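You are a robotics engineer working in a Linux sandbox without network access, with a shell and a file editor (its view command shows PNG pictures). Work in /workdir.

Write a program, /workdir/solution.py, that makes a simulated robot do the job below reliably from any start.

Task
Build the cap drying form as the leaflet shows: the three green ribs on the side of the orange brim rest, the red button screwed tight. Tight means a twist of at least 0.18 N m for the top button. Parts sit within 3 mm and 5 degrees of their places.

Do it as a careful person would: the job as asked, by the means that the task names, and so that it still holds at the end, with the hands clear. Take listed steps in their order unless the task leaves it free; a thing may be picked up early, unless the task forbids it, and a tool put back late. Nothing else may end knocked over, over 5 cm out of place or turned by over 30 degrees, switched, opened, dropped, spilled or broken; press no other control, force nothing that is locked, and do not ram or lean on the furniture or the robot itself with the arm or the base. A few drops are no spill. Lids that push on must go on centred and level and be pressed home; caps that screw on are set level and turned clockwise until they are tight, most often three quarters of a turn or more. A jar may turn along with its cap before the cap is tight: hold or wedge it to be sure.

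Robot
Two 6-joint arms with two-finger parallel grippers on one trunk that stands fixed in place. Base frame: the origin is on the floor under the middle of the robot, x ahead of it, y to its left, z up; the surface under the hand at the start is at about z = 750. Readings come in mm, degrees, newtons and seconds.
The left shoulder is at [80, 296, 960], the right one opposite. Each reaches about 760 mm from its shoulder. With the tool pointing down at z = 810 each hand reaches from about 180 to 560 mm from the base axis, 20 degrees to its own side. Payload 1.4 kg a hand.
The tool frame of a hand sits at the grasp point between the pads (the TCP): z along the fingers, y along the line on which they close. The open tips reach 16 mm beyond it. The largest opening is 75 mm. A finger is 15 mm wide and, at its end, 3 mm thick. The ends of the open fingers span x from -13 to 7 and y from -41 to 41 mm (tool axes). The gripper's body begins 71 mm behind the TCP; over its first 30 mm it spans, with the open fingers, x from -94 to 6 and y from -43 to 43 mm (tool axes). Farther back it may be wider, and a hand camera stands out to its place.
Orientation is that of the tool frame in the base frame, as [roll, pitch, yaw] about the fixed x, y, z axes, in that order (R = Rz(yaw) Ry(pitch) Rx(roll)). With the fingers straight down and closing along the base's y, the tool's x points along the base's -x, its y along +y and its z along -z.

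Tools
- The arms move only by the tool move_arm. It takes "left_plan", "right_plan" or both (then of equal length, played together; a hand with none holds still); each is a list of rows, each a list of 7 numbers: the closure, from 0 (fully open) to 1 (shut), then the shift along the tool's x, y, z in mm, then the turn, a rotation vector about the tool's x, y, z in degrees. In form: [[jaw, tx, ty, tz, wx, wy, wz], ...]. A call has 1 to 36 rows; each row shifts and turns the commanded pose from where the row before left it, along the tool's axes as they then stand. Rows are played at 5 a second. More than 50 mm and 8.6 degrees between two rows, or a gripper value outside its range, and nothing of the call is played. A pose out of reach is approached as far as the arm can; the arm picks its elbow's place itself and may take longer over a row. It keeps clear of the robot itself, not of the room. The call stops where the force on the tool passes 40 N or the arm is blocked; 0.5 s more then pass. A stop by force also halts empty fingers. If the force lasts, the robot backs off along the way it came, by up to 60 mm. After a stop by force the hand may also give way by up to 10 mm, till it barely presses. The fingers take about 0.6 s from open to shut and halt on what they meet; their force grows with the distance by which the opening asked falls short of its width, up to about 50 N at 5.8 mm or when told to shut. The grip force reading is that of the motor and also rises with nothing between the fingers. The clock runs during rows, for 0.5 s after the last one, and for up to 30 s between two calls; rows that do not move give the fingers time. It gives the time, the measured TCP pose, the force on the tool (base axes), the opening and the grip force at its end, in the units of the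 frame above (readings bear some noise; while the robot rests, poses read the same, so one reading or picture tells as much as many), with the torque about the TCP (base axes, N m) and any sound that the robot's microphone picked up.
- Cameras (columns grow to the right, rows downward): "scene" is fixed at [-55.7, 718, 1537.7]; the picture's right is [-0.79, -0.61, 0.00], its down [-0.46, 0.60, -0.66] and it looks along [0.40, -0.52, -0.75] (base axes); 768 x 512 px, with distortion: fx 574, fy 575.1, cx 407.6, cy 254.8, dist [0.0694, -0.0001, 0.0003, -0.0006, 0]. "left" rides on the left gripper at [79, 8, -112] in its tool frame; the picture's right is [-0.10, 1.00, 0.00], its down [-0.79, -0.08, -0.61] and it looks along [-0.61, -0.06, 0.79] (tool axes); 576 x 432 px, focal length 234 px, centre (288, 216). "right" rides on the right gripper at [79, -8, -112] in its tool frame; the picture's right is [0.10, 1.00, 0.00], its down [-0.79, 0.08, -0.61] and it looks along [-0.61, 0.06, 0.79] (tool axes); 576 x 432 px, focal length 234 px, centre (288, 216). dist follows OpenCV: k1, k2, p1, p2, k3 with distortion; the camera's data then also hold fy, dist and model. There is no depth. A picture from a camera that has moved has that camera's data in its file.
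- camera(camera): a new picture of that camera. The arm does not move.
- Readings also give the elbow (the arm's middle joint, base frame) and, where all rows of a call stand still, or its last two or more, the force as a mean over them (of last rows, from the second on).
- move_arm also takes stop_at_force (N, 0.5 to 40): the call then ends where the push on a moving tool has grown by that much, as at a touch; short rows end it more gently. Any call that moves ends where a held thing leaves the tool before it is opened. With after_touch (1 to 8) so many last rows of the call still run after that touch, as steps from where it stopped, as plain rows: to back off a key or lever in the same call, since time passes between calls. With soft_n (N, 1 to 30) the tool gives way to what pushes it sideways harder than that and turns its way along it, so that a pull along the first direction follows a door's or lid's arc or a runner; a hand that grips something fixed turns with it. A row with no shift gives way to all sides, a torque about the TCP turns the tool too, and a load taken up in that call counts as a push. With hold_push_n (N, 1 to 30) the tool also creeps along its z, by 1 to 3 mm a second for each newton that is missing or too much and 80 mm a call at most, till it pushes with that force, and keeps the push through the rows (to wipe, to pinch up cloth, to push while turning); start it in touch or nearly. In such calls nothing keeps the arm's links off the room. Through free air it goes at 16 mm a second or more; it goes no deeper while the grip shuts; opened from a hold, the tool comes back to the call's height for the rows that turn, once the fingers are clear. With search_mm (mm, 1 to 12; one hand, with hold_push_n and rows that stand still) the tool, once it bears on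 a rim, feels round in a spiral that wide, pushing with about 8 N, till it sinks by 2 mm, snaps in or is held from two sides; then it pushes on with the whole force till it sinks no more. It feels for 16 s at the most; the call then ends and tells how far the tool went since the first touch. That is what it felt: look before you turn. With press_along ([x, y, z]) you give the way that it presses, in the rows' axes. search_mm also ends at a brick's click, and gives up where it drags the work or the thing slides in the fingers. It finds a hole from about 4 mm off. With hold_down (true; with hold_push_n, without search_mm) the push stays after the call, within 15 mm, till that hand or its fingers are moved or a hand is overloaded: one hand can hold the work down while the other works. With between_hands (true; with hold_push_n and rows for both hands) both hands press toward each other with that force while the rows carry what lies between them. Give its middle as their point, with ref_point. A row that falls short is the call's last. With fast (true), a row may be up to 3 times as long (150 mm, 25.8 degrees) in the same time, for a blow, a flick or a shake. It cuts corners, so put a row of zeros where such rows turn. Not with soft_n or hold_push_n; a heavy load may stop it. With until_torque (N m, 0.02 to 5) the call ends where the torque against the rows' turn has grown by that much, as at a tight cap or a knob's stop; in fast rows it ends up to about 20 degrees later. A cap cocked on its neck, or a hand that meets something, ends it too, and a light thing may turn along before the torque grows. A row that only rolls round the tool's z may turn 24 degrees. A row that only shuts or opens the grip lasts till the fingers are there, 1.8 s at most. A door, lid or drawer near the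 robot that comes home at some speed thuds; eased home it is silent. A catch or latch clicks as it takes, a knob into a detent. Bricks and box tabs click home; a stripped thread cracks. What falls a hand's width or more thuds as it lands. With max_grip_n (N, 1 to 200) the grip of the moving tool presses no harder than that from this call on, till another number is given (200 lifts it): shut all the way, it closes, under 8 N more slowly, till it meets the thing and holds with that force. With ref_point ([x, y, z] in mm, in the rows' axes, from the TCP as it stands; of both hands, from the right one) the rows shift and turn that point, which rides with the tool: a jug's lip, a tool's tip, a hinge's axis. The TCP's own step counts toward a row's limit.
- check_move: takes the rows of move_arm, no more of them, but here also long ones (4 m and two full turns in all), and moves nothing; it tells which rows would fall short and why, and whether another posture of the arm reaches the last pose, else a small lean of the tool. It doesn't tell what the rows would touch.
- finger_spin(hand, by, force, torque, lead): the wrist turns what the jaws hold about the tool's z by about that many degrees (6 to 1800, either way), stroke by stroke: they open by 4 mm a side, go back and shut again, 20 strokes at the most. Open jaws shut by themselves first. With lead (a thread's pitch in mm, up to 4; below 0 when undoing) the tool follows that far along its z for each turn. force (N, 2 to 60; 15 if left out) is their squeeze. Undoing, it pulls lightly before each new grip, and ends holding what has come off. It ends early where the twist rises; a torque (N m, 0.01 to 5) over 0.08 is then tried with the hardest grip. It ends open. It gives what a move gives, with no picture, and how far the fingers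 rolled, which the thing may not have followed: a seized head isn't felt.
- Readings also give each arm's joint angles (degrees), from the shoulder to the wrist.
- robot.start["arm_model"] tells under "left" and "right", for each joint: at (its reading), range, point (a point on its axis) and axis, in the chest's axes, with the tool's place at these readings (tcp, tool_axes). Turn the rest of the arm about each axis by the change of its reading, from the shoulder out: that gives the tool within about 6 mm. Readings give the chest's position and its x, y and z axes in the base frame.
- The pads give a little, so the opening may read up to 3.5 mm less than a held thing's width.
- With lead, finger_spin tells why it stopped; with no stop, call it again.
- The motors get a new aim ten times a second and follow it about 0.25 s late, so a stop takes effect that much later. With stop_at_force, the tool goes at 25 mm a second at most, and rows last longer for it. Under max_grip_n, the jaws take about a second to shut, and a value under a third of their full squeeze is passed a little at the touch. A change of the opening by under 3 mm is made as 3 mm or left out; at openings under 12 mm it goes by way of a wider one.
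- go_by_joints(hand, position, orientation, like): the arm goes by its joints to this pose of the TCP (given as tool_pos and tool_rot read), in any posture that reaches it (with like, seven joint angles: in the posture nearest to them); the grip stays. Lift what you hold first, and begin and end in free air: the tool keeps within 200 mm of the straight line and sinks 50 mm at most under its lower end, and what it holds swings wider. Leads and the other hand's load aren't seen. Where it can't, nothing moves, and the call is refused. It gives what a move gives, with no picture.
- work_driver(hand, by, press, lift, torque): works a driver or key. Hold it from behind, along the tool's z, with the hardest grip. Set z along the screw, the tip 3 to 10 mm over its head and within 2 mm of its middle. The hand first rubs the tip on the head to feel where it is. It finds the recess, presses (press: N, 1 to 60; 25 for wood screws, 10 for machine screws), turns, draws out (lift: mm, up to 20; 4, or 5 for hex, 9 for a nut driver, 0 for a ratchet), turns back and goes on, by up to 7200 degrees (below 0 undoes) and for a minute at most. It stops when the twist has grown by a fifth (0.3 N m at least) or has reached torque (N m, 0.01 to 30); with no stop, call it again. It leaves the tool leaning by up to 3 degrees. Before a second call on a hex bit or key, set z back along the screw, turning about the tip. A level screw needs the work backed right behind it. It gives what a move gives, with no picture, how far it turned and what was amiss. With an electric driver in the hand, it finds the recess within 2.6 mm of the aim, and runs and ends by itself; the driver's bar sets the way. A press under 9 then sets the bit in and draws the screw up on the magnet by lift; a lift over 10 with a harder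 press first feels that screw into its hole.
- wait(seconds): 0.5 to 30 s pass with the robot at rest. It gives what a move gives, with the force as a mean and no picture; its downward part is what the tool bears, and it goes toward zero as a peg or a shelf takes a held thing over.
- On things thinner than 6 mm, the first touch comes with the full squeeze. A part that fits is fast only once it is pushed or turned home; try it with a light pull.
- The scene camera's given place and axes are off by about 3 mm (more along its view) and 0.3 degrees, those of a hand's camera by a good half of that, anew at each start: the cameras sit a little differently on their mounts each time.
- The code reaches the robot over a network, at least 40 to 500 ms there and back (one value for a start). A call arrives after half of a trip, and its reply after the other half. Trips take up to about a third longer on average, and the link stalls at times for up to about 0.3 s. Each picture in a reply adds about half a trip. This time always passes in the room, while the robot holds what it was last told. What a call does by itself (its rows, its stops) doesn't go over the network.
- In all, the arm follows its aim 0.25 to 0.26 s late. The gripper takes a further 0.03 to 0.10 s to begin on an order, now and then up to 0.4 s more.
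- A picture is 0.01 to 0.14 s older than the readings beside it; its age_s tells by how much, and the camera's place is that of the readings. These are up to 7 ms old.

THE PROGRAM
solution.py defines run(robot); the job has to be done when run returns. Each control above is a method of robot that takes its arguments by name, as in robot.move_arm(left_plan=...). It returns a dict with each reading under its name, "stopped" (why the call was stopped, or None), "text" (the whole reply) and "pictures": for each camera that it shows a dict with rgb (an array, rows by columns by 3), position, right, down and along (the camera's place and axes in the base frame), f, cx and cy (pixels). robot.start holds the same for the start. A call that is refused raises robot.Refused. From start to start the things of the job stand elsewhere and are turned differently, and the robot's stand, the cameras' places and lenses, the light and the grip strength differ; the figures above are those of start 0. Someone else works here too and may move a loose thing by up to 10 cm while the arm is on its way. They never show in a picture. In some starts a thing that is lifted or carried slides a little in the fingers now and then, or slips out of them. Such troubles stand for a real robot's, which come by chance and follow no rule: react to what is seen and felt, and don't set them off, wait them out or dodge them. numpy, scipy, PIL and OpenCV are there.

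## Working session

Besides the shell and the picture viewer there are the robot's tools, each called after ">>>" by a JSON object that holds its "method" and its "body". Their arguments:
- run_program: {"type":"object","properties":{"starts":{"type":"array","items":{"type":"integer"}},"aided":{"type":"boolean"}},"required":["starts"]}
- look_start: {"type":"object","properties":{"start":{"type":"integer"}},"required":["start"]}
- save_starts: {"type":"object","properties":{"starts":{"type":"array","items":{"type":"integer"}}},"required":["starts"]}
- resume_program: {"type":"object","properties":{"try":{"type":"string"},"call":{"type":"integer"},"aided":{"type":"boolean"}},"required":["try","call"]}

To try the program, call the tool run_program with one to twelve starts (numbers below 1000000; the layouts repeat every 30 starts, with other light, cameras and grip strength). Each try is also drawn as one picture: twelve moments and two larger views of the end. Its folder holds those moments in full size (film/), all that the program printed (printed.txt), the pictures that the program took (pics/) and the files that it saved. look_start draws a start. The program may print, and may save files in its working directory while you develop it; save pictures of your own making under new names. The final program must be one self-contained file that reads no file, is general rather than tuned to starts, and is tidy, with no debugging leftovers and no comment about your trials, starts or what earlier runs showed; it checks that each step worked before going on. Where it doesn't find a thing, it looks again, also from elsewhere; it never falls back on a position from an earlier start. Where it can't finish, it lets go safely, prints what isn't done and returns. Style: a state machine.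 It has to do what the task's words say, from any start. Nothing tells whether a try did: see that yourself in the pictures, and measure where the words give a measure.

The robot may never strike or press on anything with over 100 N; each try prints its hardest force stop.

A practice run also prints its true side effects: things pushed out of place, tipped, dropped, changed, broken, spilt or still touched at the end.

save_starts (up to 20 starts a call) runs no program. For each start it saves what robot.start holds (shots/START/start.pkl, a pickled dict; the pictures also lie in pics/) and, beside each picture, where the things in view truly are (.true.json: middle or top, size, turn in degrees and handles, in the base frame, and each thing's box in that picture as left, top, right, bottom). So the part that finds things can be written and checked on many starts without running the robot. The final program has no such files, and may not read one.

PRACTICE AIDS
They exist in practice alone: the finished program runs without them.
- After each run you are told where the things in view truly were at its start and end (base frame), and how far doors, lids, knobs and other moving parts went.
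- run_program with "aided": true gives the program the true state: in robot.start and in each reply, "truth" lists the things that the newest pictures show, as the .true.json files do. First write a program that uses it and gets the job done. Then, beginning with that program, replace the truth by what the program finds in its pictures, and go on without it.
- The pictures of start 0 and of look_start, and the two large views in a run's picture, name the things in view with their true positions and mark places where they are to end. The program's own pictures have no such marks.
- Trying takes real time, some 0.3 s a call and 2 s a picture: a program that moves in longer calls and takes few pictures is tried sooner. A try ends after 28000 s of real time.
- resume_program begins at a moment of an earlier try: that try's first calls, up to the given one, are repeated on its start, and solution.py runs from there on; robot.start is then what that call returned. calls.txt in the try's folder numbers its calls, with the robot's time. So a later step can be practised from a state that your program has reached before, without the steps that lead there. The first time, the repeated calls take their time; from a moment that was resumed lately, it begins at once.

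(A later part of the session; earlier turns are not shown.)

```bash
cd /workdir && cat src/70_job* | head -520
```

```text
# ---------------------------------------------------------------- the job

THINGS = ['board', 'plate', 'brim', 'foot', 'sleeve', 'disc', 'collar', 'button'] + RIBS
STEPS = ['sleeve', 'brim', 'collar', 'plate', 'green', 'yellow', 'disc', 'button']
STATIONS = [(380, -70), (520, -20), (450, 200), (430, 420), (560, 320), (560, 100), (560, -200), (340, -200),
            (330, 110), (380, 560), (660, 0)]
RACK_SHIFTS = [tr(0, 45 * k, 0) for k in (0, 1, -1)]
SEARCH_RADII = [0, 0, 0.7, 1.2, 1.2, 2, 2, 3]
THREAD_PITCH, LIGHT_GRIP, HARDEST_GRIP = 1.25, 12, 200
TIGHT_PEAK, TIGHT_MEAN = 0.35, 0.28  # N m: the twist asked for, plus what joint friction adds to one reading or to many
MAX_TROUBLES, MAX_DRAGS, MAX_STROKES = 8, 6, 30
FREE = 99.0


class Lost(Trouble):
    """A thing is not where it was believed to be."""

    def __init__(self, name):
        super().__init__(f'the {name} is not where it was')
        self.name = name


def opening(name):
    """The point of a part that meets its place first."""
    return np.array([TAB_MIDDLE, 0, -TAB_LENGTH] if is_rib(name) else [0., 0, 0])


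class Job:
    """The state machine. Each state is a method that returns the next one."""

    def __init__(self, robot):
        self.robot, self.world = robot, World(robot.start)
        self.eyes = Eyes(robot, self.world)
        self.arms = {hand: Arm(robot, self.world, hand) for hand in SIDE}
        self.lenses = {hand: Picture(hand, robot.start['pictures'][hand]) for hand in SIDE}
        self.move, self.placed, self.inspected, self.drags, self.strokes = None, {}, False, 0, 0
        self.troubles, self.failed, self.trouble = collections.Counter(), collections.Counter(), None
        # Things to be found: where to look first, which may lie in any way or be on the form, and what rides on them.
        self.clues, self.doubted, self.strayed, self.seats = [], set(), set(), {}
        self.riders = {'board': [(name, 'board', holder) for name, holder in zip(RIBS, HOLDERS)]}

    def run(self, state):
        while state:
            try:
                state = state()
            except Trouble as trouble:
                self.trouble = str(trouble)
                if isinstance(trouble, Lost):
                    self.doubted.add(trouble.name)
                    self.clues.append(self.middle(trouble.name))
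                if self.move:
                    self.failed[grip_key(*self.move[1:4])] += 1
                self.troubles[len(self.placed)] += 1
                state = self.recover if self.troubles[len(self.placed)] <= MAX_TROUBLES else self.give_up

    # ------------------------------------------------------------ finding the things

    def begin(self):
        for arm in self.arms.values():
            arm.send([arm.joints - [0, 12, 0, 0, 0, 0]])
            arm.anchor()
        for arm in self.arms.values():
            arm.park()
        return self.survey

    def middle(self, name):
        return apply(self.world.pose(name), self.world.shape[name].points.mean(0))

    def held(self):
        return next((name for name, parent in self.world.parent.items() if parent in SIDE), None)

    def look(self, hand, *names):
        """Takes a picture with a hand's camera. Returns the fits of the named things."""
        return self.eyes.update(self.eyes.picture(hand), names)

    def sight(self, hand, name):
        """Looks at a thing that should be before the hand. Returns the picture, or None if the thing is hidden."""
        picture = self.eyes.picture(hand)
        fit = self.eyes.update(picture, ['plate'] * (self.world.parent[name] == 'plate') + [name])[-1]
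        if fit and not good(fit):
            raise Lost(name)
        return fit and picture

    def overlook(self, point, hands=None, distances=(360, 410, 460, 510)):
        """A picture of a place on the table from above, or None if no hand gets there."""
        busy = self.world.parent.get(self.held())
        for hand in hands or sorted(SIDE, key=lambda hand: SIDE[hand] * (120 - point[1]) + 300 * (hand == busy)):
            room = Room(self.world, hand, ignore=[OTHER[hand]])
            for q in viewpoints(room, np.r_[point[:2], BOARD_Z], distances, (66, 56, 76, 46), (0, 25, -25), (20,)):
                self.arms[OTHER[hand]].park()
                self.arms[hand].travel(q)
                return self.eyes.picture(hand)
        return None

    def observe(self, hand, point, names, doubt):
        """Brings a free hand's camera to where it tells most about these things."""
        for q in best_viewpoints(self.world, self.lenses[hand], point, names, doubt)[:4]:
            if Room(self.world, hand).path(self.arms[hand].joints, q):
                return self.arms[hand].travel(q)

    def lose(self, name):
        """Forgets where a thing is, but not what rides on it."""
        world = self.world
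        riders = [part for part in THINGS if part in world.parent and part != name
                  and name in (world.parent[part], world.holder(part))]
        if riders:
            self.riders[name] = [(part, world.parent[part], inv(world.pose(name)) @ world.pose(part)) for part in riders]
        if world.parent[name] in SIDE and self.move and self.move.parent:
            self.seats[name] = self.move.parent, self.move.seat
        elif world.parent[name] in world.parent:
            self.seats[name] = world.parent[name], world.base[name]
        self.clues.append(self.middle(name))
        self.strayed.add(name)
        self.placed.pop(name, None)
        world.forget(name)

    def missing(self):
        riding = [part for riders in self.riders.values() for part, _, _ in riders]
        return [name for name in THINGS if name not in self.world.parent and name not in riding]

    def check_things(self, picture):
        """Follows the loose and the doubted things in a picture, and forgets those that are gone."""
        world = self.world
        for name in sorted(THINGS, key=lambda name: world.parent.get(name) is not None):
            if name in world.parent and (world.parent[name] is None or name in self.doubted - {self.held()}):
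                if name == 'board' and name in self.riders:
                    self.eyes.reconsider(picture, name, RACK_SHIFTS, sideways(name, 2, 0.5))
                elif world.parent[name] is None:
                    world.loosen(name, sideways(name, 1.5, 0.5))
                fit, = self.eyes.update(picture, [name])
                if good(fit):
                    self.doubted.discard(name)
                    if name in SQUARE_PARTS and 'brim' not in self.placed or name == 'plate' and name not in self.placed:
                        self.eyes.tell_turn(picture, name)
                elif fit or name in self.doubted:
                    self.doubted.discard(name)
                    self.lose(name)

    def find(self, picture, name):
        world, (parent, seat) = self.world, self.seats.get(name, (None, None))
        if parent in world.parent:
            world.put(name, world.pose(parent) @ seat, [2, 2, 3, 3, 3, 3], parent)
            fit = world.fit(picture, name)
            if merit(fit) > 0.6:
                return world.accept(fit)
            world.forget(name)
        shape = Shape().include(shape_of(name), np.eye(4))
        for part, _, T in self.riders.get(name, []):
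            shape.include(shape_of(part), T)
        poses, spread = resting_poses(name, name in self.strayed)
        if len(shape.solids) > len(shape_of(name).solids) and name == 'foot':
            poses = [poses[0] @ rz(angle) for angle in range(0, 360, 8)]
        if self.eyes.search(picture, name, poses, spread, shape) and (name in ('board', 'foot', 'plate') or name in self.strayed):
            self.clues.append(self.middle(name))

    def survey(self):
        """Looks round until everything is found."""
        world = self.world
        for count in range(3 * len(STATIONS)):
            if not self.clues and not self.missing():
                break
            if count == 6:
                self.strayed.update(self.missing())
            if self.clues and not (self.missing() and count < 4 and not self.strayed | self.doubted):
                place = self.clues.pop()
            else:
                place = STATIONS[count % len(STATIONS)]
            picture = self.overlook(place)
            if picture:
                self.check_things(picture)
                for name in self.missing():
                    self.find(picture, name)
        if self.missing():
            raise Trouble('not found: ' + ', '.join(self.missing()))
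        for name, riders in self.riders.items():
            world.shape[name] = shape_of(name)
            for part, parent, T in riders:
                world.put(part, world.pose(name) @ T, [0.6, 0.3, 0.2, 0.5, 0.3, 0.5], parent)
        self.riders, self.doubted = {}, set()
        return self.plan

    # ------------------------------------------------------------ deciding what to do next

    def rib_slots(self, colour):
        """The slots that ribs of a colour belong in: the green ones face the brim rest."""
        ahead = yaw(self.world.pose('brim')) - yaw(self.world.pose('plate'))
        return [k for k in range(8) if (abs(wrap(45 * k - ahead)) < 67) == (colour == 'green')]

    def to_do(self, step):
        """The parts of a step of the leaflet that are not yet in their places."""
        if not is_rib(step):
            return [] if step in self.placed else [step]
        slots = self.rib_slots(step) if {'brim', 'plate'} <= set(self.placed) & set(self.world.parent) else []
        return [name for name in RIBS if kind(name) == step and self.placed.get(name) not in slots]

    def plan_rib(self, colour):
        """The next move of a rib. One that is on its way comes first; if it is in its slot, it is only pressed home."""
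        world, ribs, free = self.world, self.to_do(colour), [k for k in range(8) if k not in self.placed.values()]
        targets = [k for k in self.rib_slots(colour) if k in free]
        begun = [name for name in ribs if world.parent[name] in (*SIDE, 'plate') and name not in self.placed]
        if begun:
            ribs = begun[:1]
            slots = [k for k in targets if np.abs(to_vec(inv(world.pose('plate') @ SLOTS[k]) @ world.pose(begun[0]))).max() < 8]
            move = slots and RibPlanner(world, ribs[0], self.failed).next_move(ribs, slots, [])
            if move and not self.held():
                return move._replace(way_in=None)
        elif self.move and self.move.onward in targets and self.move.name in self.placed:
            ribs, targets = [self.move.name], [self.move.onward]
        return RibPlanner(world, ribs[0], self.failed).next_move(ribs, targets, free)

    def plan_part(self, step):
        """How a part gets onto the post, if need be by way of a free spot; or further down, if it is on the post."""
        world, name = self.world, self.held() or step
        ways = grips(world, name, self.failed)
        move = name == step and plan_stacking(world, name, ways)
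        if world.parent[name] == 'foot':
            return move and move._replace(way_in=None)
        return move or plan_parking(world, name, ways, True) or self.held() and plan_parking(world, name, ways, False)

    def plan(self):
        world = self.world
        step = next((step for step in STEPS if self.to_do(step)), None)
        if step in ('disc', None) and not self.inspected and not self.held():
            return self.inspect
        if step is None:
            return self.finish
        astray = np.linalg.norm(world.pose('foot')[:3, 3] - work_spot(world))
        if not self.held() and self.drags < MAX_DRAGS and astray > (30 if self.drags else 0) and plan_drag(world):
            return self.take_post
        self.move = self.plan_rib(step) if is_rib(step) else self.plan_part(step)
        if not self.move:
            self.clues.append(self.middle(self.to_do(step)[0]))
            raise Trouble(f'no way to bring the {step} part to its place')
        return self.carry if self.held() else self.pick

    # ------------------------------------------------------------ drawing the foot within good reach

    def take_post(self):
        world = self.world
        self.drags += 1
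        self.move = plan_drag(world)
        hand = self.move.hand
        arm = self.arms[hand]
        self.arms[OTHER[hand]].park()
        arm.jaws(55)
        for back in (70, 50):
            arm.travel_to(world.pose('foot') @ self.move.grasp @ tr(0, 0, -back))
            picture = self.sight(hand, 'foot')
            if picture and 'brim' not in self.placed:
                self.eyes.tell_turn(picture, 'foot')
            self.move = plan_drag(world, [hand], square=True)
            if not self.move:
                raise Trouble('the post is out of reach')
        arm.travel_to(world.pose('foot') @ self.move.grasp @ tr(0, 0, -45))
        for back in (22, 0):
            self.sight(hand, 'foot')
            arm.slide(world.pose('foot') @ self.move.grasp @ tr(0, 0, -back))
        if not 9 < arm.jaws(0, max_grip_n=HARDEST_GRIP) < 18:
            raise Lost('foot')
        return self.drag

    def drag(self):
        world, move = self.world, self.move
        arm = self.arms[move.hand]
        level = arm.pose[2, 3]
        for _ in range(6):
            end = move.seat @ move.grasp
            end[2, 3] = arm.pose[2, 3]
            way = (end - arm.pose)[:3, 3]
            if np.linalg.norm(way) < 15 and abs(to_vec(end @ inv(arm.pose))[5]) < 6 or end[2, 3] > level + 20:
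                break
            path = [arm.joints] * 3 + arm.line(blend(arm.pose, end, min(1, 60 / np.linalg.norm(way))), 6, arm.pose)
            force = FOOT_DRAG * normalised(way) + [0, 0, FOOT_PULL]
            arm.follow([q + arm.bias + share * arm.lead(q, force) for share, q in itertools.zip_longest(
                [0, 0.5] + [1] * len(path) + [0.7, 0.3, 0], path, fillvalue=path[-1])])
        arm.relax()
        held = arm.pose @ inv(move.grasp)
        T = tr(*apply(held, [0, 0, move.grasp[2, 3]])[:2], TABLE_Z) @ rz(heading(held[:3, 1]) - 90)
        world.put('foot', T, [15, 15, 0.3, 0.1, 0.1, 5])
        world.confine('foot', move.hand, T, T @ tr(0, 0, move.grasp[2, 3]) @ rz(yaw(move.grasp)), [12, 1.5, FREE, FREE, FREE, 1])
        self.eyes.votes.pop('foot', None)
        arm.jaws(45)
        self.look(move.hand, 'foot')
        self.withdraw(arm, 55)
        self.sight(move.hand, 'foot')
        return self.plan

    # ------------------------------------------------------------ bringing a part to its place

    def grasp_pose(self, above=0.0):
        return tr(0, 0, above) @ self.world.pose(self.move.name) @ self.move.grasp

    def target(self, offset):
        """The tool pose that brings the held part to this offset from its seat."""
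        world, move = self.world, self.move
        return world.pose(move.parent) @ move.seat @ offset @ inv(world.pose(move.name)) @ world.pose(move.hand)

    def offset(self):
        """How the part's opening lies off its place: shift (mm) and turn (degrees)."""
        world, move = self.world, self.move
        at = tr(opening(move.name))
        return to_vec(inv(world.pose(move.parent) @ move.seat @ at) @ world.pose(move.name) @ at)

    def misfit(self, world):
        """The doubt, in millimetres, about where the part's opening is relative to its place."""
        name = self.move.name
        cover = world.doubt(name, self.move.parent, world.pose(name) @ tr(opening(name)))
        weights = [0.5 if is_rib(name) else 1, 1, 0.3, 0.3, 0.3, 0.2 if PERIOD.get(kind(name), 360) else 0]
        return math.sqrt(np.diag(cover) @ np.square(weights))

    def gate(self):
        """How far over its seat the held part is when it begins to go in."""
        move = self.move
        if is_rib(move.name):
            return TAB_LENGTH
        return (STUD_TOP if move.name in ('disc', 'button') else SHOULDER) - move.seat[2, 3]

    def close_on(self, name, **options):
        """Shuts the jaws on a part; it moves with the hand from then on."""
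        world, move = self.world, self.move
        arm = self.arms[move.hand]
        if abs(arm.jaws(0, **options) + 1 - GRIP_WIDTH[kind(name)]) > 3.5:
            raise Lost(name)
        world.rebase(name, move.hand)
        self.placed.pop(name, None)

    def withdraw(self, arm, distance=45):
        """Takes an open hand away from what it held, the way that leaves it most room."""
        room, T = Room(self.world, arm.hand), arm.pose
        ways = [normalised(np.array([0, 0, up]) - back * T[:3, 2]) for up, back in ((1, 0), (1, 1), (0, 1), (-0.4, 1))]

        paths = [list(itertools.takewhile(lambda q: joint_margin(q) > 2, (
            self.world.reading_for(arm.hand, tr(way * length) @ T) for length in np.linspace(0, distance, 7)))) for way in ways]
        arm.guide(max(paths, key=lambda path: sum(room.gap(q, 20) for q in path[1:])) or [arm.joints])

    def pick(self):
        world, move = self.world, self.move
        arm, name = self.arms[move.hand], move.name
        self.arms[OTHER[move.hand]].park()
        arm.jaws(wide_open(name))
        arm.travel_to(self.grasp_pose(rise(name)))
        world.loosen(name, sideways(name, 1.5, 1))
        picture = self.sight(move.hand, name)
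        if not picture:
            picture = self.overlook(self.middle(name), [move.hand], (230, 280, 340, 400))
            if not (picture and good(*self.eyes.update(picture, [name]))):
                raise Lost(name)
            arm.travel_to(self.grasp_pose(rise(name)))
        if name == 'plate' and self.eyes.tell_turn(picture, name):
            return self.plan
        arm.slide(self.grasp_pose(rise(name) / 2))
        self.sight(move.hand, name)
        for _ in range(2):
            arm.slide(self.grasp_pose(), trust=0.3)
            self.look(move.hand, name)
            if np.abs(to_vec(inv(arm.pose) @ self.grasp_pose())).max() < 1.2:
                break
        self.close_on(name, max_grip_n=HARDEST_GRIP)
        world.loosen(name, [0.4, 2, 0.4, 3, 1, 3], arm.pose)
        world.confine(name, move.hand, arm.pose @ inv(move.grasp), arm.pose, [FREE, 0.15, FREE, 0.3, FREE, 0.3])
        if move.way_in is None:
            return self.screw if name == 'button' else self.lower
        arm.slide(tr(0, 0, 32) @ arm.pose)
        return self.carry

    def carry(self):
        world, move = self.world, self.move
        arm = self.arms[move.hand]
        self.strokes = 0
        self.arms[OTHER[move.hand]].park()
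        self.look(move.hand, move.name)
        arm.travel_to(self.target(move.way_in))
        if abs(world.width[move.hand] + 1 - GRIP_WIDTH[kind(move.name)]) > 4:
            raise Trouble(f'the {move.name} has slipped')
        world.loosen(move.name, [0.7, 0, 0.7, 0, 1.5, 0], arm.pose)
        if move.parent == 'board':
            self.look(move.hand, move.name, 'board')
            return self.lower
        world.loosen(move.parent, [0.2, 0.2, 0, 0.2, 0.2, 0.5] if is_rib(move.name) else sideways('foot', 0.3, 0.2))
        return self.align

    def hover(self, height, cameras, rounds):
        """Holds the part this far over its seat, as exactly as these cameras tell."""
        move = self.move
        for _ in range(rounds):
            self.arms[move.hand].slide(self.target(tr(0, 0, height)))
            self.watch(cameras)
            if np.abs(self.offset() - [0, 0, height, 0, 0, 0]).max() < 1:
                break

    def watch(self, cameras):
        """Looks at the held part and its place."""
        move = self.move
        self.world.loosen(move.name, [0.2, 0, 0.2, 0, 0.3, 0], self.arms[move.hand].pose)
        fits = [self.look(camera, move.parent, move.name)[0] for camera in cameras]
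        if any(fits) and not any(map(good, fits)):
            raise Lost(self.world.holder(move.parent))

    def align(self):
        world, move = self.world, self.move
        cameras = [move.hand]
        self.watch(cameras)
        if self.misfit(world) > 0.55:
            cameras.append(OTHER[move.hand])
            point = (world.pose(move.parent) @ move.seat @ tr(opening(move.name) + [0, 0, self.gate()]))[:3, 3]
            self.observe(cameras[1], point, [move.name, move.parent], self.misfit)
            self.watch(cameras[::-1])
        if move.seat[2, 3] < SHOULDER and not is_rib(move.name):
            self.hover(STUD_TOP + 6 - move.seat[2, 3], cameras, 1)
        self.hover(self.gate() + 4, cameras, 3)
        return self.insert

    def press(self, shift, radius=0.0):
        """Aims the held part at this shift from its seat, and then round a circle about that."""
        arm, twist = self.arms[self.move.hand], radius * (self.move.name in ('brim', 'plate'))
        round_ = [tr(shift + radius * unit(angle)) @ rz(twist * unit(1.5 * angle)[1]) for angle in range(0, 720, 45)]
        arm.guide(arm.line(self.target(tr(shift)), 4)
                  + arm.readings([self.target(T) for T in (round_ if radius else []) + [tr(shift)]]), trust=0)

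    def insert(self):
        """Feels the part into its place, leading its aim sideways against what the soft joints let it miss."""
        name, gate, lead, radii = self.move.name, self.gate(), np.zeros(2), list(SEARCH_RADII)
        while self.offset()[2] > max(gate - 7, 1.5):
            before = self.offset()[2]
            self.press(np.r_[lead, min(before, gate) - (3 if name == 'button' else 5)], radii[0] * (name != 'button'))
            offset = self.offset()
            lead -= 0.7 * offset[:2]
            if name == 'button' and (np.hypot(*offset[:2]) < 1 or len(radii) < 5):
                break
            if offset[2] > min(before, gate + 0.5) - 2 or name == 'button':
                if not radii[1:]:
                    raise Trouble(f'the {name} does not go on')
                radii.pop(0)
                self.press(np.r_[lead, offset[2] + 1])
        return self.start_thread if name == 'button' else self.lower

    def lower(self):
        move, stalls = self.move, 0
        while stalls < 3:
            before = self.offset()[2]
            self.press(np.r_[0, 0, max(before - 40, move.lift or -3)], 0.7 * stalls)
            if self.offset()[2] < move.lift + (4 if move.lift else 0.8):
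                break
            stalls += self.offset()[2] > before - 1
        if self.offset()[2] > move.lift + 8:
            raise Trouble(f'the {move.name} sticks on its way down')
        return self.release

    def release(self):
        world, move = self.world, self.move
        arm = self.arms[move.hand]
        self.arms[OTHER[move.hand]].park()
        arm.relax()
        arm.jaws(GRIP_WIDTH[kind(move.name)] + (10 if is_rib(move.name) else 16))
        seat = world.pose(move.parent) @ move.seat
        if move.parent == 'board':
            world.put(move.name, seat, [4, 4, 1, 0.3, 0.3, 3])
            self.eyes.votes.pop(move.name, None)
        else:
            world.put(move.name, seat, [0.7, 0.7, 2, 1.5, 1.5, 1], move.parent)
        self.withdraw(arm)
        return self.plan if move.parent == 'board' else self.verify

    def verify(self):
        """Checks that the part sits in its place, from elsewhere if it isn't well seen from here."""
        world, move = self.world, self.move
        name, hand = move.name, move.hand

        def doubt(belief):
            return math.sqrt(belief.doubt(name, move.parent, belief.pose(name))[2, 2])

        if not good(self.look(hand, move.parent, name)[1]) or doubt(world) > 0.9:
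            self.observe(hand, self.middle(name), [move.parent, name], doubt)
            picture = self.eyes.picture(hand)
            if not good(self.eyes.update(picture, [move.parent, name])[1]):
                self.eyes.reconsider(picture, name, [tr(0, 0, up) for up in np.arange(0, move.lift + 20, 6)], [0, 0, 3, 1, 1, 0])
                if not good(*self.eyes.update(picture, [name])):
                    raise Lost(name)
        offset = self.offset()
        if abs(offset[2]) > 2 or np.hypot(offset[3], offset[4]) > 4:
            raise Trouble(f'the {name} is not fully down')
        seat = world.pose(move.parent) @ move.seat
        world.confine(name, move.parent, seat, seat, [0.4, 0.3, 0.5, 0.5, 0.5, 1])
        self.placed[name], self.inspected = move.slot, False
        return self.plan

    def inspect(self):
        """Looks the form over with both hands' cameras. A rib that has got out of its place is to be set anew."""
        world, seen = self.world, set()
        parts = [name for name in self.placed if name in RIBS + ['disc', 'button']]
        for name in parts:
            world.loosen(name, [0.7, 0.7, 1.5, 2.5, 1.5, 0])
        for hand in SIDE:
            picture = self.overlook(self.middle('plate'), [hand], (400, 350, 450, 500))
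            if picture:
                fits = self.eyes.update(picture, ['plate', *parts])[1:]
                seen.update(name for name, fit in zip(parts, fits) if good(fit) or fit is None)
        self.inspected = True
        for name in set(parts) & set(RIBS):
            seat = world.pose('plate') @ SLOTS[self.placed[name]]
            off = np.abs(to_vec(inv(seat) @ world.pose(name))) - 1.5 * np.sqrt(np.diag(world.doubt(name, 'plate', seat)))
            if off[2] > 2 or off[3:5].max() > 3.5:
                del self.placed[name]
        if seen and set(parts) - seen:
            self.doubted.update(set(parts) - seen)
            self.clues.append(self.middle('plate'))
            return self.survey
        return self.plan

    # ------------------------------------------------------------ the button

    def swing(self, T, step):
        """Poses from T on round the post, as far as the hand gets, following the thread when turning clockwise."""
        foot, room, poses = self.world.pose('foot'), empty_room(self.world, self.move.hand, 42, ['disc', 'button']), [T]
        for angle in step * np.arange(1, 175 // abs(step) + 1):
            pose = foot @ tr(0, 0, THREAD_PITCH * min(angle, 0) / 360) @ rz(angle) @ inv(foot) @ T
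            if strain(room, tr(0, 0, 4) @ pose) == math.inf:
                break
            poses.append(pose)
```

```bash
cd /workdir && sed -n 520,660p src/70_job.py; cat src/50_room.py src/60_arms.py src/67_views.py
```

```text
            poses.append(pose)
        return poses

    def start_thread(self):
        """Turns the button onto the stud, and makes sure by a light pull that the thread has caught."""
        world, move = self.world, self.move
        arm = self.arms[move.hand]
        self.arms[OTHER[move.hand]].park()
        path = arm.readings(self.swing(self.target(tr(0, 0, self.offset()[2])), -3))
        arm.guide([q + arm.lead(q, [0, 0, -2]) for q in path], trust=0)
        T = arm.pose
        arm.slide(tr(0, 0, 8) @ T, trust=0)
        if arm.pose[2, 3] > T[2, 3] + 4:
            raise Trouble('the button has not caught the thread')
        arm.slide(T, trust=0)
        return self.regrip

    def regrip(self):
        """Lets go of the button, turns the hand back and takes it again."""
        world, move = self.world, self.move
        arm = self.arms[move.hand]
        self.strokes += 1
        if self.strokes > MAX_STROKES:
            raise Trouble('the button does not get tight')
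        arm.relax()
        self.leave_button()
        arm.guide(arm.readings(self.swing(arm.pose, 5)[::-2][::-1]), shaking=False)
        self.look(move.hand, *RIBS, 'disc')
        self.sight(move.hand, 'button')
        seat = world.pose('foot') @ tr(0, 0, SEAT_HEIGHT['button'] + self.offset()[2])
        arm.slide(seat @ rz(heading((inv(seat) @ arm.pose)[:3, 1]) - heading(move.grasp[:3, 1])) @ move.grasp)
        near = self.offset()[2] < 1.8 or self.strokes > 0.7 * MAX_STROKES
        self.close_on('button', max_grip_n=HARDEST_GRIP if near else LIGHT_GRIP)
        return self.tighten if near else self.screw

    def leave_button(self):
        """Opens the jaws, leaving the button on the thread."""
        world = self.world
        self.arms[self.move.hand].jaws(42)
        world.rebase('button', 'foot')
        world.loosen('button', [1, 1, 1, 1, 1, 0])
        foot = world.pose('foot')
        upright = foot @ tr(0, 0, SEAT_HEIGHT['button'] + self.offset()[2]) @ rz(yaw(world.pose('button')) - yaw(foot))
        world.confine('button', 'foot', upright, upright, [0.3, 0.3, FREE, 0.5, 0.5, FREE])

    def screw(self):
        """One clockwise stroke with a light grip, which slips if the button gets down."""
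        arm = self.arms[self.move.hand]
        arm.jaws(0, max_grip_n=LIGHT_GRIP)
        arm.follow([q + arm.bias for q in arm.readings(self.swing(arm.pose, -5))])
        return self.regrip

    def tighten(self):
        """One clockwise stroke with the hardest grip, step by step, that ends where the button resists enough."""
        arm, twists = self.arms[self.move.hand], []
        for q in arm.readings(self.swing(arm.pose, -3)):
            arm.follow([q + arm.bias])
            twists.append(arm.twist)
            if sum(twist > TIGHT_PEAK for twist in twists) >= 2 or sum(twists[-8:]) / 8 > TIGHT_MEAN:
                return self.leave_form
        return self.regrip

    def leave_form(self):
        arm = self.arms[self.move.hand]
        arm.relax()
        self.leave_button()
        back, on = self.swing(arm.pose, 5), self.swing(arm.pose, -5)
        arm.guide(arm.readings(max(back, on, key=len)[:abs(len(back) - len(on)) // 2 + 1]))
        self.withdraw(arm)
        self.look(arm.hand, *RIBS, 'disc', 'button')
        if self.offset()[2] > 3:
            raise Trouble('the button is stuck above its seat')
        self.placed['button'], self.inspected = None, False
        return self.plan

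    # ------------------------------------------------------------ trouble, and the end

    def clear(self, arm):
        """Opens an empty hand and takes it away from what is near."""
        with contextlib.suppress(Trouble):
            if arm.opening == 0:
                arm.jaws(self.world.width[arm.hand] + 20)
            if Room(self.world, arm.hand).gap(arm.joints) < 12:
                self.withdraw(arm)

    def recover(self):
        """Gets the hands clear, and has a new look at things."""
        world, move, name = self.world, self.move, self.held()
        if name:
            arm = self.arms[world.parent[name]]
            with contextlib.suppress(Trouble):
                if abs(world.width[arm.hand] + 1 - GRIP_WIDTH[kind(name)]) > 4:
                    self.lose(name)
                elif name == 'button' and self.strokes:
                    self.leave_button()
                elif move and move.parent in world.parent and np.hypot(*self.offset()[:2]) < 15:
                    arm.slide(self.target(tr(0, 0, max(self.offset()[2], self.gate() + 4))), trust=0)
                    arm.slide(self.target(tr(0, 0, self.gate() + 18) if move.way_in is None else move.way_in), trust=0.3)
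        for arm in self.arms.values():
            if arm.hand not in world.parent.values():
                self.clear(arm)
        if not self.clues and 'foot' in world.parent:
            self.clues.append(self.middle('foot'))
        return self.survey

    def finish(self):
        for arm in self.arms.values():
            arm.park()
        print('The form is built.')

    def give_up(self):
        """Sets down what is held, gets the hands clear and tells what is not done."""
        name = self.held()
        if name and not (name == 'button' and self.strokes):
            with contextlib.suppress(Trouble):
                self.move = plan_parking(self.world, name, grips(self.world, name, self.failed), False)
                if self.move:
                    self.carry()
                    self.lower()
        if name:
            self.world.rebase(name, None)
        for arm in self.arms.values():
            self.clear(arm)
            with contextlib.suppress(Trouble):
                arm.park()
        print(f'Stopped: {self.trouble}. Not done:', ', '.join(step for step in STEPS if self.to_do(step)))


def run(robot):
    job = Job(robot)
    job.run(job.begin)

# ---------------------------------------------------------------- free room and paths

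# Room that belongs to the leaflet, the cap box and the cleaning things, in the rib board's frame.
KEEP_OUT = [Solid(np.vstack([box(-620, 0, 190, 500, 0, 1), box(-620, 0, 270, 500, 329, 330)])),
            Solid(box(-1000, -650, -40, 500, 0, 110)), Solid(box(125, 700, 40, 500, 0, 40)),
            Solid(box(290, 700, 40, 500, 0, 80)), Solid(box(100, 700, 330, 600, 0, 300))]
UNKNOWN = Solid(box(230, 900, -600, 900, TABLE_Z, TABLE_Z + STUD_TOP))
TRAVEL_GAP = 28


@functools.lru_cache(maxsize=None)
def cloud_of(solid, step):
    return solid.cloud(step)


class Room:
    """What one arm, with what it carries, has to keep clear of."""

    def __init__(self, world, hand, ignore=(), width=None, load=None):
        self.world, self.hand = world, hand
        bodies = [(T, solid) for name, T, solid, _ in world.occluders()
                  if name not in ignore and world.holder(name) != hand]
        if 'board' in world.parent:
            bodies += [(world.pose('board'), solid) for solid in KEEP_OUT]
        if 'board' not in world.parent or 'foot' not in world.parent:
            bodies.append((np.eye(4), UNKNOWN))
        self.floor = TABLE_Z
        self.planes, self.low, self.high = [], np.zeros((0, 3)), np.zeros((0, 3))
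        self.add(bodies)
        self.links = [(k, cloud_of(solid, 30)) for k, solid in LINKS]
        if load is None:
            load = [(name, inv(world.pose(hand)) @ world.pose(name)) for name in world.parent
                    if world.parent[name] == hand and name not in ignore]
        self.equip(world.width[hand] if width is None else width, load)

    def add(self, bodies):
        for T, solid in bodies:
            corners = apply(T, solid.corners)
            self.planes.append(solid.planes @ inv(T))
            self.low, self.high = np.vstack([self.low, corners.min(0)]), np.vstack([self.high, corners.max(0)])

    def keep_above(self, height):
        """Leaves out all that lies lower than this."""
        keep = self.high[:, 2] > height + 4
        self.planes, self.low, self.high = list(itertools.compress(self.planes, keep)), self.low[keep], self.high[keep]

    def equip(self, width, load=()):
        """Sets the opening of the jaws, and the things in them as (name, pose in the tool's frame)."""
        parts = hand_solids(self.hand, width) + [(T, solid) for name, T in load for solid in shape_of(name).solids]
        self.cloud = np.vstack([apply(T, cloud_of(solid, 10)) for T, solid in parts])

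    def points_gap(self, points, enough=60):
        gap = min(enough, points[:, 2].min() - self.floor)
        apart = np.maximum(self.low - points.max(0), points.min(0) - self.high).max(1)
        for k in np.argsort(apart):
            if apart[k] >= gap:
                break
            reach = max(gap, 0)
            near = points[((points > self.low[k] - reach) & (points < self.high[k] + reach)).all(1)]
            if len(near):
                gap = min(gap, (near @ self.planes[k][:, :3].T + self.planes[k][:, 3]).max(1).min())
        return gap

    def tool_gap(self, T, enough=60):
        points = apply(T, self.cloud)
        off = points - arm_base(self.hand)
        own_base = np.maximum(np.hypot(off[:, 0], off[:, 1]) - BASE_RADIUS, off[:, 2] - BASE_HEIGHT).min()
        return self.points_gap(points, min(enough, own_base))

    def gap(self, q, enough=60):
        """The least distance from everything at these joint readings."""
        if joint_margin(q) < 0:
            return -99.0
        frames = self.world.true_chain(self.hand, q)
        gap = self.tool_gap(self.world.true_tool(self.hand, q), enough)
        return self.points_gap(np.vstack([apply(frames[k], cloud) for k, cloud in self.links]), gap)

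    def between(self, a, b):
        """Joint readings on the way from a to b, close enough together for checking."""
        n = int(np.abs((b - a) * [1, 1, 1, 0.6, 0.5, 0.4]).max() / 1.5) + 1
        return [a + (b - a) * k / n for k in range(1, n + 1)]

    def path(self, start, goal):
        """Joint readings, closely spaced, that lead from start to goal well clear of everything; or None."""
        ends = [(fk(self.hand, q), self.gap(q)) for q in (start, goal)]

        def clear(q):
            T = fk(self.hand, q)
            need = min([wanted] + [min(gap - 2, wanted / 2) + slope * np.linalg.norm(T[:3, 3] - E[:3, 3])
                                   for E, gap in ends])
            return self.gap(q, need) >= need

        random = np.random.default_rng(0)
        for wanted, slope, count in ((TRAVEL_GAP, 0.2, 0), (20, 0.12, 60), (13, 0.05, 160)):
            nodes = [start, goal] + [q for q in self.waypoints(ends, count, random) if clear(q)]
            cost = np.linalg.norm((np.array(nodes)[:, None] - nodes) * [1, 1, 1, 0.6, 0.5, 0.4], axis=2) + 3
            checked = set()
            for _ in range(150):
                before = dijkstra(cost, indices=1, return_predecessors=True)[1]
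                if before[0] < 0:
                    break
                route = [0]
                while route[-1] != 1:
                    route.append(before[route[-1]])
                legs = list(zip(route, route[1:]))
                for i, j in (leg for leg in legs if leg not in checked):
                    steps = self.between(nodes[i], nodes[j])
                    if not all(clear(q) for q in steps[::4] + steps):
                        cost[i, j] = cost[j, i] = 0
                        break
                    checked.add((i, j))
                else:
                    return [q for i, j in legs for q in self.between(nodes[i], nodes[j])]
        return None

    def waypoints(self, ends, count, random):
        poses = []
        for T, _ in ends:
            for rise in (35, 80, 140, 200):
                poses += [tr(0, 0, rise) @ T @ ry(-tilt) for tilt in (0, 15, 30)]
            poses += [tr(0, 0, 0.5 * back) @ T @ tr(0, 0, -back) for back in (30, 70)]
            poses += [tr(50 * unit(angle) + [0, 0, 15]) @ T for angle in range(0, 360, 90)]
        for turn_ in range(-20, 71, 15):
            azimuth = -SIDE[self.hand] * turn_
            poses += [tool(arm_base(self.hand) + reach * unit(azimuth) + [0, 0, rise], azimuth, 35)
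                      for reach in (300, 420) for rise in (60, 150)]
        for _ in range(count):
            poses.append(ends[random.integers(2)][0] @ from_vec(random.normal(0, [70, 70, 70, 20, 20, 30])))
        return [q for q in (ik(self.hand, T) for T in poses) if joint_margin(q) > 2]


# ---------------------------------------------------------------- moving the arms

STIFFNESS = np.array([80., 80, 80, 10, 10, 10])  # of the joints, N m a radian
PLAY = np.array([0.33, 0.6, 0.45, 0.55, 0.48, 0.36])  # how far friction holds a joint off its aim, degrees
TREMOR, DYING_TREMOR = 1.5, [1.5, 1.5, 1.5, 1.3, 1.1, 0.9, 0.7, 0.5, 0]
SIGNS = np.array(list(itertools.product((1, -1), repeat=6)))
MAX_OPENING = 75.0
PARKED = {hand: ik(hand, tool([250, 430 * side, 1050], 30 * side, 30)) for hand, side in SIDE.items()}


class Trouble(Exception):
    """A step didn't work."""


class Arm:
    """One arm. Keeps track of its aim, and of how far weight holds each joint off that aim."""

    def __init__(self, robot, world, hand):
        self.robot, self.world, self.hand, self.reply = robot, world, hand, robot.start
        self.opening, self.bias = MAX_OPENING, np.zeros(6)
        self.resync()

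    @property
    def joints(self):
        return self.world.joints[self.hand]

    @property
    def pose(self):
        return self.world.pose(self.hand)

    @property
    def twist(self):
        """The torque with which the hand is read to turn something clockwise about the vertical."""
        return self.reply[self.hand + '_torque'][2]

    def resync(self):
        self.aim, self.commanded = self.joints, fk(self.hand, self.joints)

    def take_in(self, reply):
        self.reply = reply
        self.world.follow(reply, self.hand)

    def anchor(self):
        """Makes the present pose the arm's aim. For free air only."""
        T = fk(self.hand, self.joints)
        try:
            reply = self.robot.go_by_joints(hand=self.hand, position=T[:3, 3].tolist(), orientation=Rotation.from_matrix(
                T[:3, :3]).as_euler('xyz', degrees=True).tolist())
        except self.robot.Refused:
            return
        self.resync()
        self.take_in(reply)

    def send(self, aims, **options):
        """Plays joint aims as rows. Returns why they were cut short, or None."""
        steps = [self.aim]
        for aim in aims:
            last = steps[-1]
            step = to_vec(inv(fk(self.hand, last)) @ fk(self.hand, aim))
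            n = int(max(np.linalg.norm(step[:3]) / 46, np.linalg.norm(step[3:]) / 8)) + 1
            steps += [last + (aim - last) * k / n for k in range(1, n + 1)]
        for first in range(1, len(steps), 36):
            rows, commanded = [], self.commanded
            for aim in steps[first:first + 36]:
                step = to_vec(inv(commanded) @ fk(self.hand, aim))
                step = np.r_[step[:3].round(1), step[3:].round(2)]  # as finely as the robot takes them
                rows.append([1 - self.opening / MAX_OPENING] + step.tolist())
                commanded = commanded @ from_vec(step)
            try:
                reply = self.robot.move_arm(**{self.hand + '_plan': rows}, **options)
            except self.robot.Refused as refusal:
                raise Trouble(f'a move was refused: {refusal}')
            self.aim, self.commanded = aim, commanded
            self.take_in(reply)
            if reply['stopped'] or 'out of reach' in reply['text']:
                self.resync()
                return reply['stopped'] or 'out of reach'
        return None

    def follow(self, aims):
        stop = self.send(aims)
        if stop:
            raise Trouble(f'the {self.hand} arm was stopped: {stop}')

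    def guide(self, path, trust=0.7, shaking=True):
        """Follows these readings. A tremor, on the way or only at its end, keeps the joints from sticking.
        By the share trust, what they miss in the end is put down to weight."""
        shifts = jacobian(self.hand, chain(self.hand, path[-1]))[:3] @ (SIGNS * PLAY).T
        tremor = PLAY * SIGNS[np.linalg.norm(shifts, axis=0).argmin()]
        sizes = [TREMOR * shaking] * len(path) + DYING_TREMOR
        self.follow([q + self.bias + size * (-1) ** k * tremor
                     for k, (size, q) in enumerate(itertools.zip_longest(sizes, path, fillvalue=path[-1]))])
        self.bias = np.clip(self.bias + trust * (self.aim - self.joints - self.bias), -4, 4)

    def relax(self):
        """Stops pressing on what the hand touches."""
        self.guide([self.joints], trust=0)

    def lead(self, q, force):
        """How far the joints' aims have to be ahead of the readings q for the tool to exert this force."""
        return np.degrees(np.degrees(jacobian(self.hand, chain(self.hand, q))[:3].T) @ force / 1000 / STIFFNESS)

    def readings(self, poses):
        """The joint readings for these true poses of the tool."""
        path = [self.world.reading_for(self.hand, T) for T in poses]
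        if min(map(joint_margin, path)) < 1:
            raise Trouble(f'a pose is beyond the reach of the {self.hand} arm')
        return path

    def line(self, goal, step, start=None):
        """Readings along the straight way to this true pose of the tool, from where it is aimed."""
        start = self.world.true_tool(self.hand, self.aim - self.bias) if start is None else start
        move = to_vec(inv(start) @ goal)
        n = int(max(np.linalg.norm(move[:3]), 3 * np.linalg.norm(move[3:])) / step) + 1
        return self.readings([blend(start, goal, k / n) for k in range(1, n + 1)])

    def slide(self, goal, step=5.0, trust=0.7):
        self.guide(self.line(goal, step), trust)

    def travel(self, goal, room=None):
        """Goes to these joint readings through free room, the more slowly the nearer it is to anything."""
        room = room or Room(self.world, self.hand)
        path = room.path(self.joints, goal)
        if path is None:
            raise Trouble(f'no free way for the {self.hand} arm')
        rows, last = [], fk(self.hand, self.joints)
        for q, ahead in zip(path, path[1:]):
            step, pace = to_vec(inv(last) @ fk(self.hand, ahead)), np.clip(room.gap(q) / 60, 0.25, 1)
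            if max(np.linalg.norm(step[:3]) / 38, np.linalg.norm(step[3:]) / 7) > pace:
                last = fk(self.hand, q)
                rows.append(q)
        self.guide(rows + [goal], 0.9, shaking=False)

    def travel_to(self, T, room=None):
        self.travel(self.readings([T])[0], room)

    def park(self):
        if np.abs(self.joints - PARKED[self.hand]).max() > 4:
            self.travel(PARKED[self.hand])

    def jaws(self, opening, **options):
        """Opens or shuts the jaws where the arm stands. Returns the opening then read."""
        self.opening = float(np.clip(opening, 0, MAX_OPENING))
        self.send([self.aim] * 2, **options)
        return self.world.width[self.hand]

# ---------------------------------------------------------------- choosing viewpoints

CAMERA_DIP = 52.4


def viewing(world, hand, point, azimuth, depression, distance, off_axis):
    """The tool pose from which the hand's camera sees a point, so far off its axis away from the fingers."""
    T = tool([0, 0, 0], azimuth, CAMERA_DIP - depression + off_axis)
    eye = np.asarray(point) - apply(rz(azimuth) @ ry(depression), [distance, 0, 0])
    return tr(eye - apply(T, world.mount[hand][:3, 3])) @ T


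def viewpoints(room, point, distances, depressions, turns_, off_axes):
    """Joint readings in free room from which the hand's camera faces the point."""
    world, hand = room.world, room.hand
    for distance, depression, turn_, off_axis in itertools.product(distances, depressions, turns_, off_axes):
        T = viewing(world, hand, point, bearing(hand, point) + turn_, depression, distance, off_axis)
        if T[0, 3] > 200 and (T @ world.mount[hand])[0, 3] > 170 and joint_margin(ik(hand, T)) > 0:
            q = world.reading_for(hand, T)
            if joint_margin(q) > 4 and q[2] > 32 and room.gap(q, TRAVEL_GAP) >= TRAVEL_GAP:
                yield q


def best_viewpoints(world, lens, point, names, doubt):
    """Viewpoints for the camera that took the picture lens, in the order of how little doubt they would leave."""
    rated = []
    for q in viewpoints(Room(world, lens.name), point, (190, 250, 330), (0, 15, 35, 55), range(-60, 61, 20), (18, 30)):
        twin = world.twin()
        twin.turn_joints(lens.name, q)
        twin.foresee(lens, names)
        rated.append((doubt(twin) * (1 + np.abs(q - world.joints[lens.name]).max() / 600), q))
    return [q for _, q in sorted(rated, key=lambda entry: entry[0])]
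```

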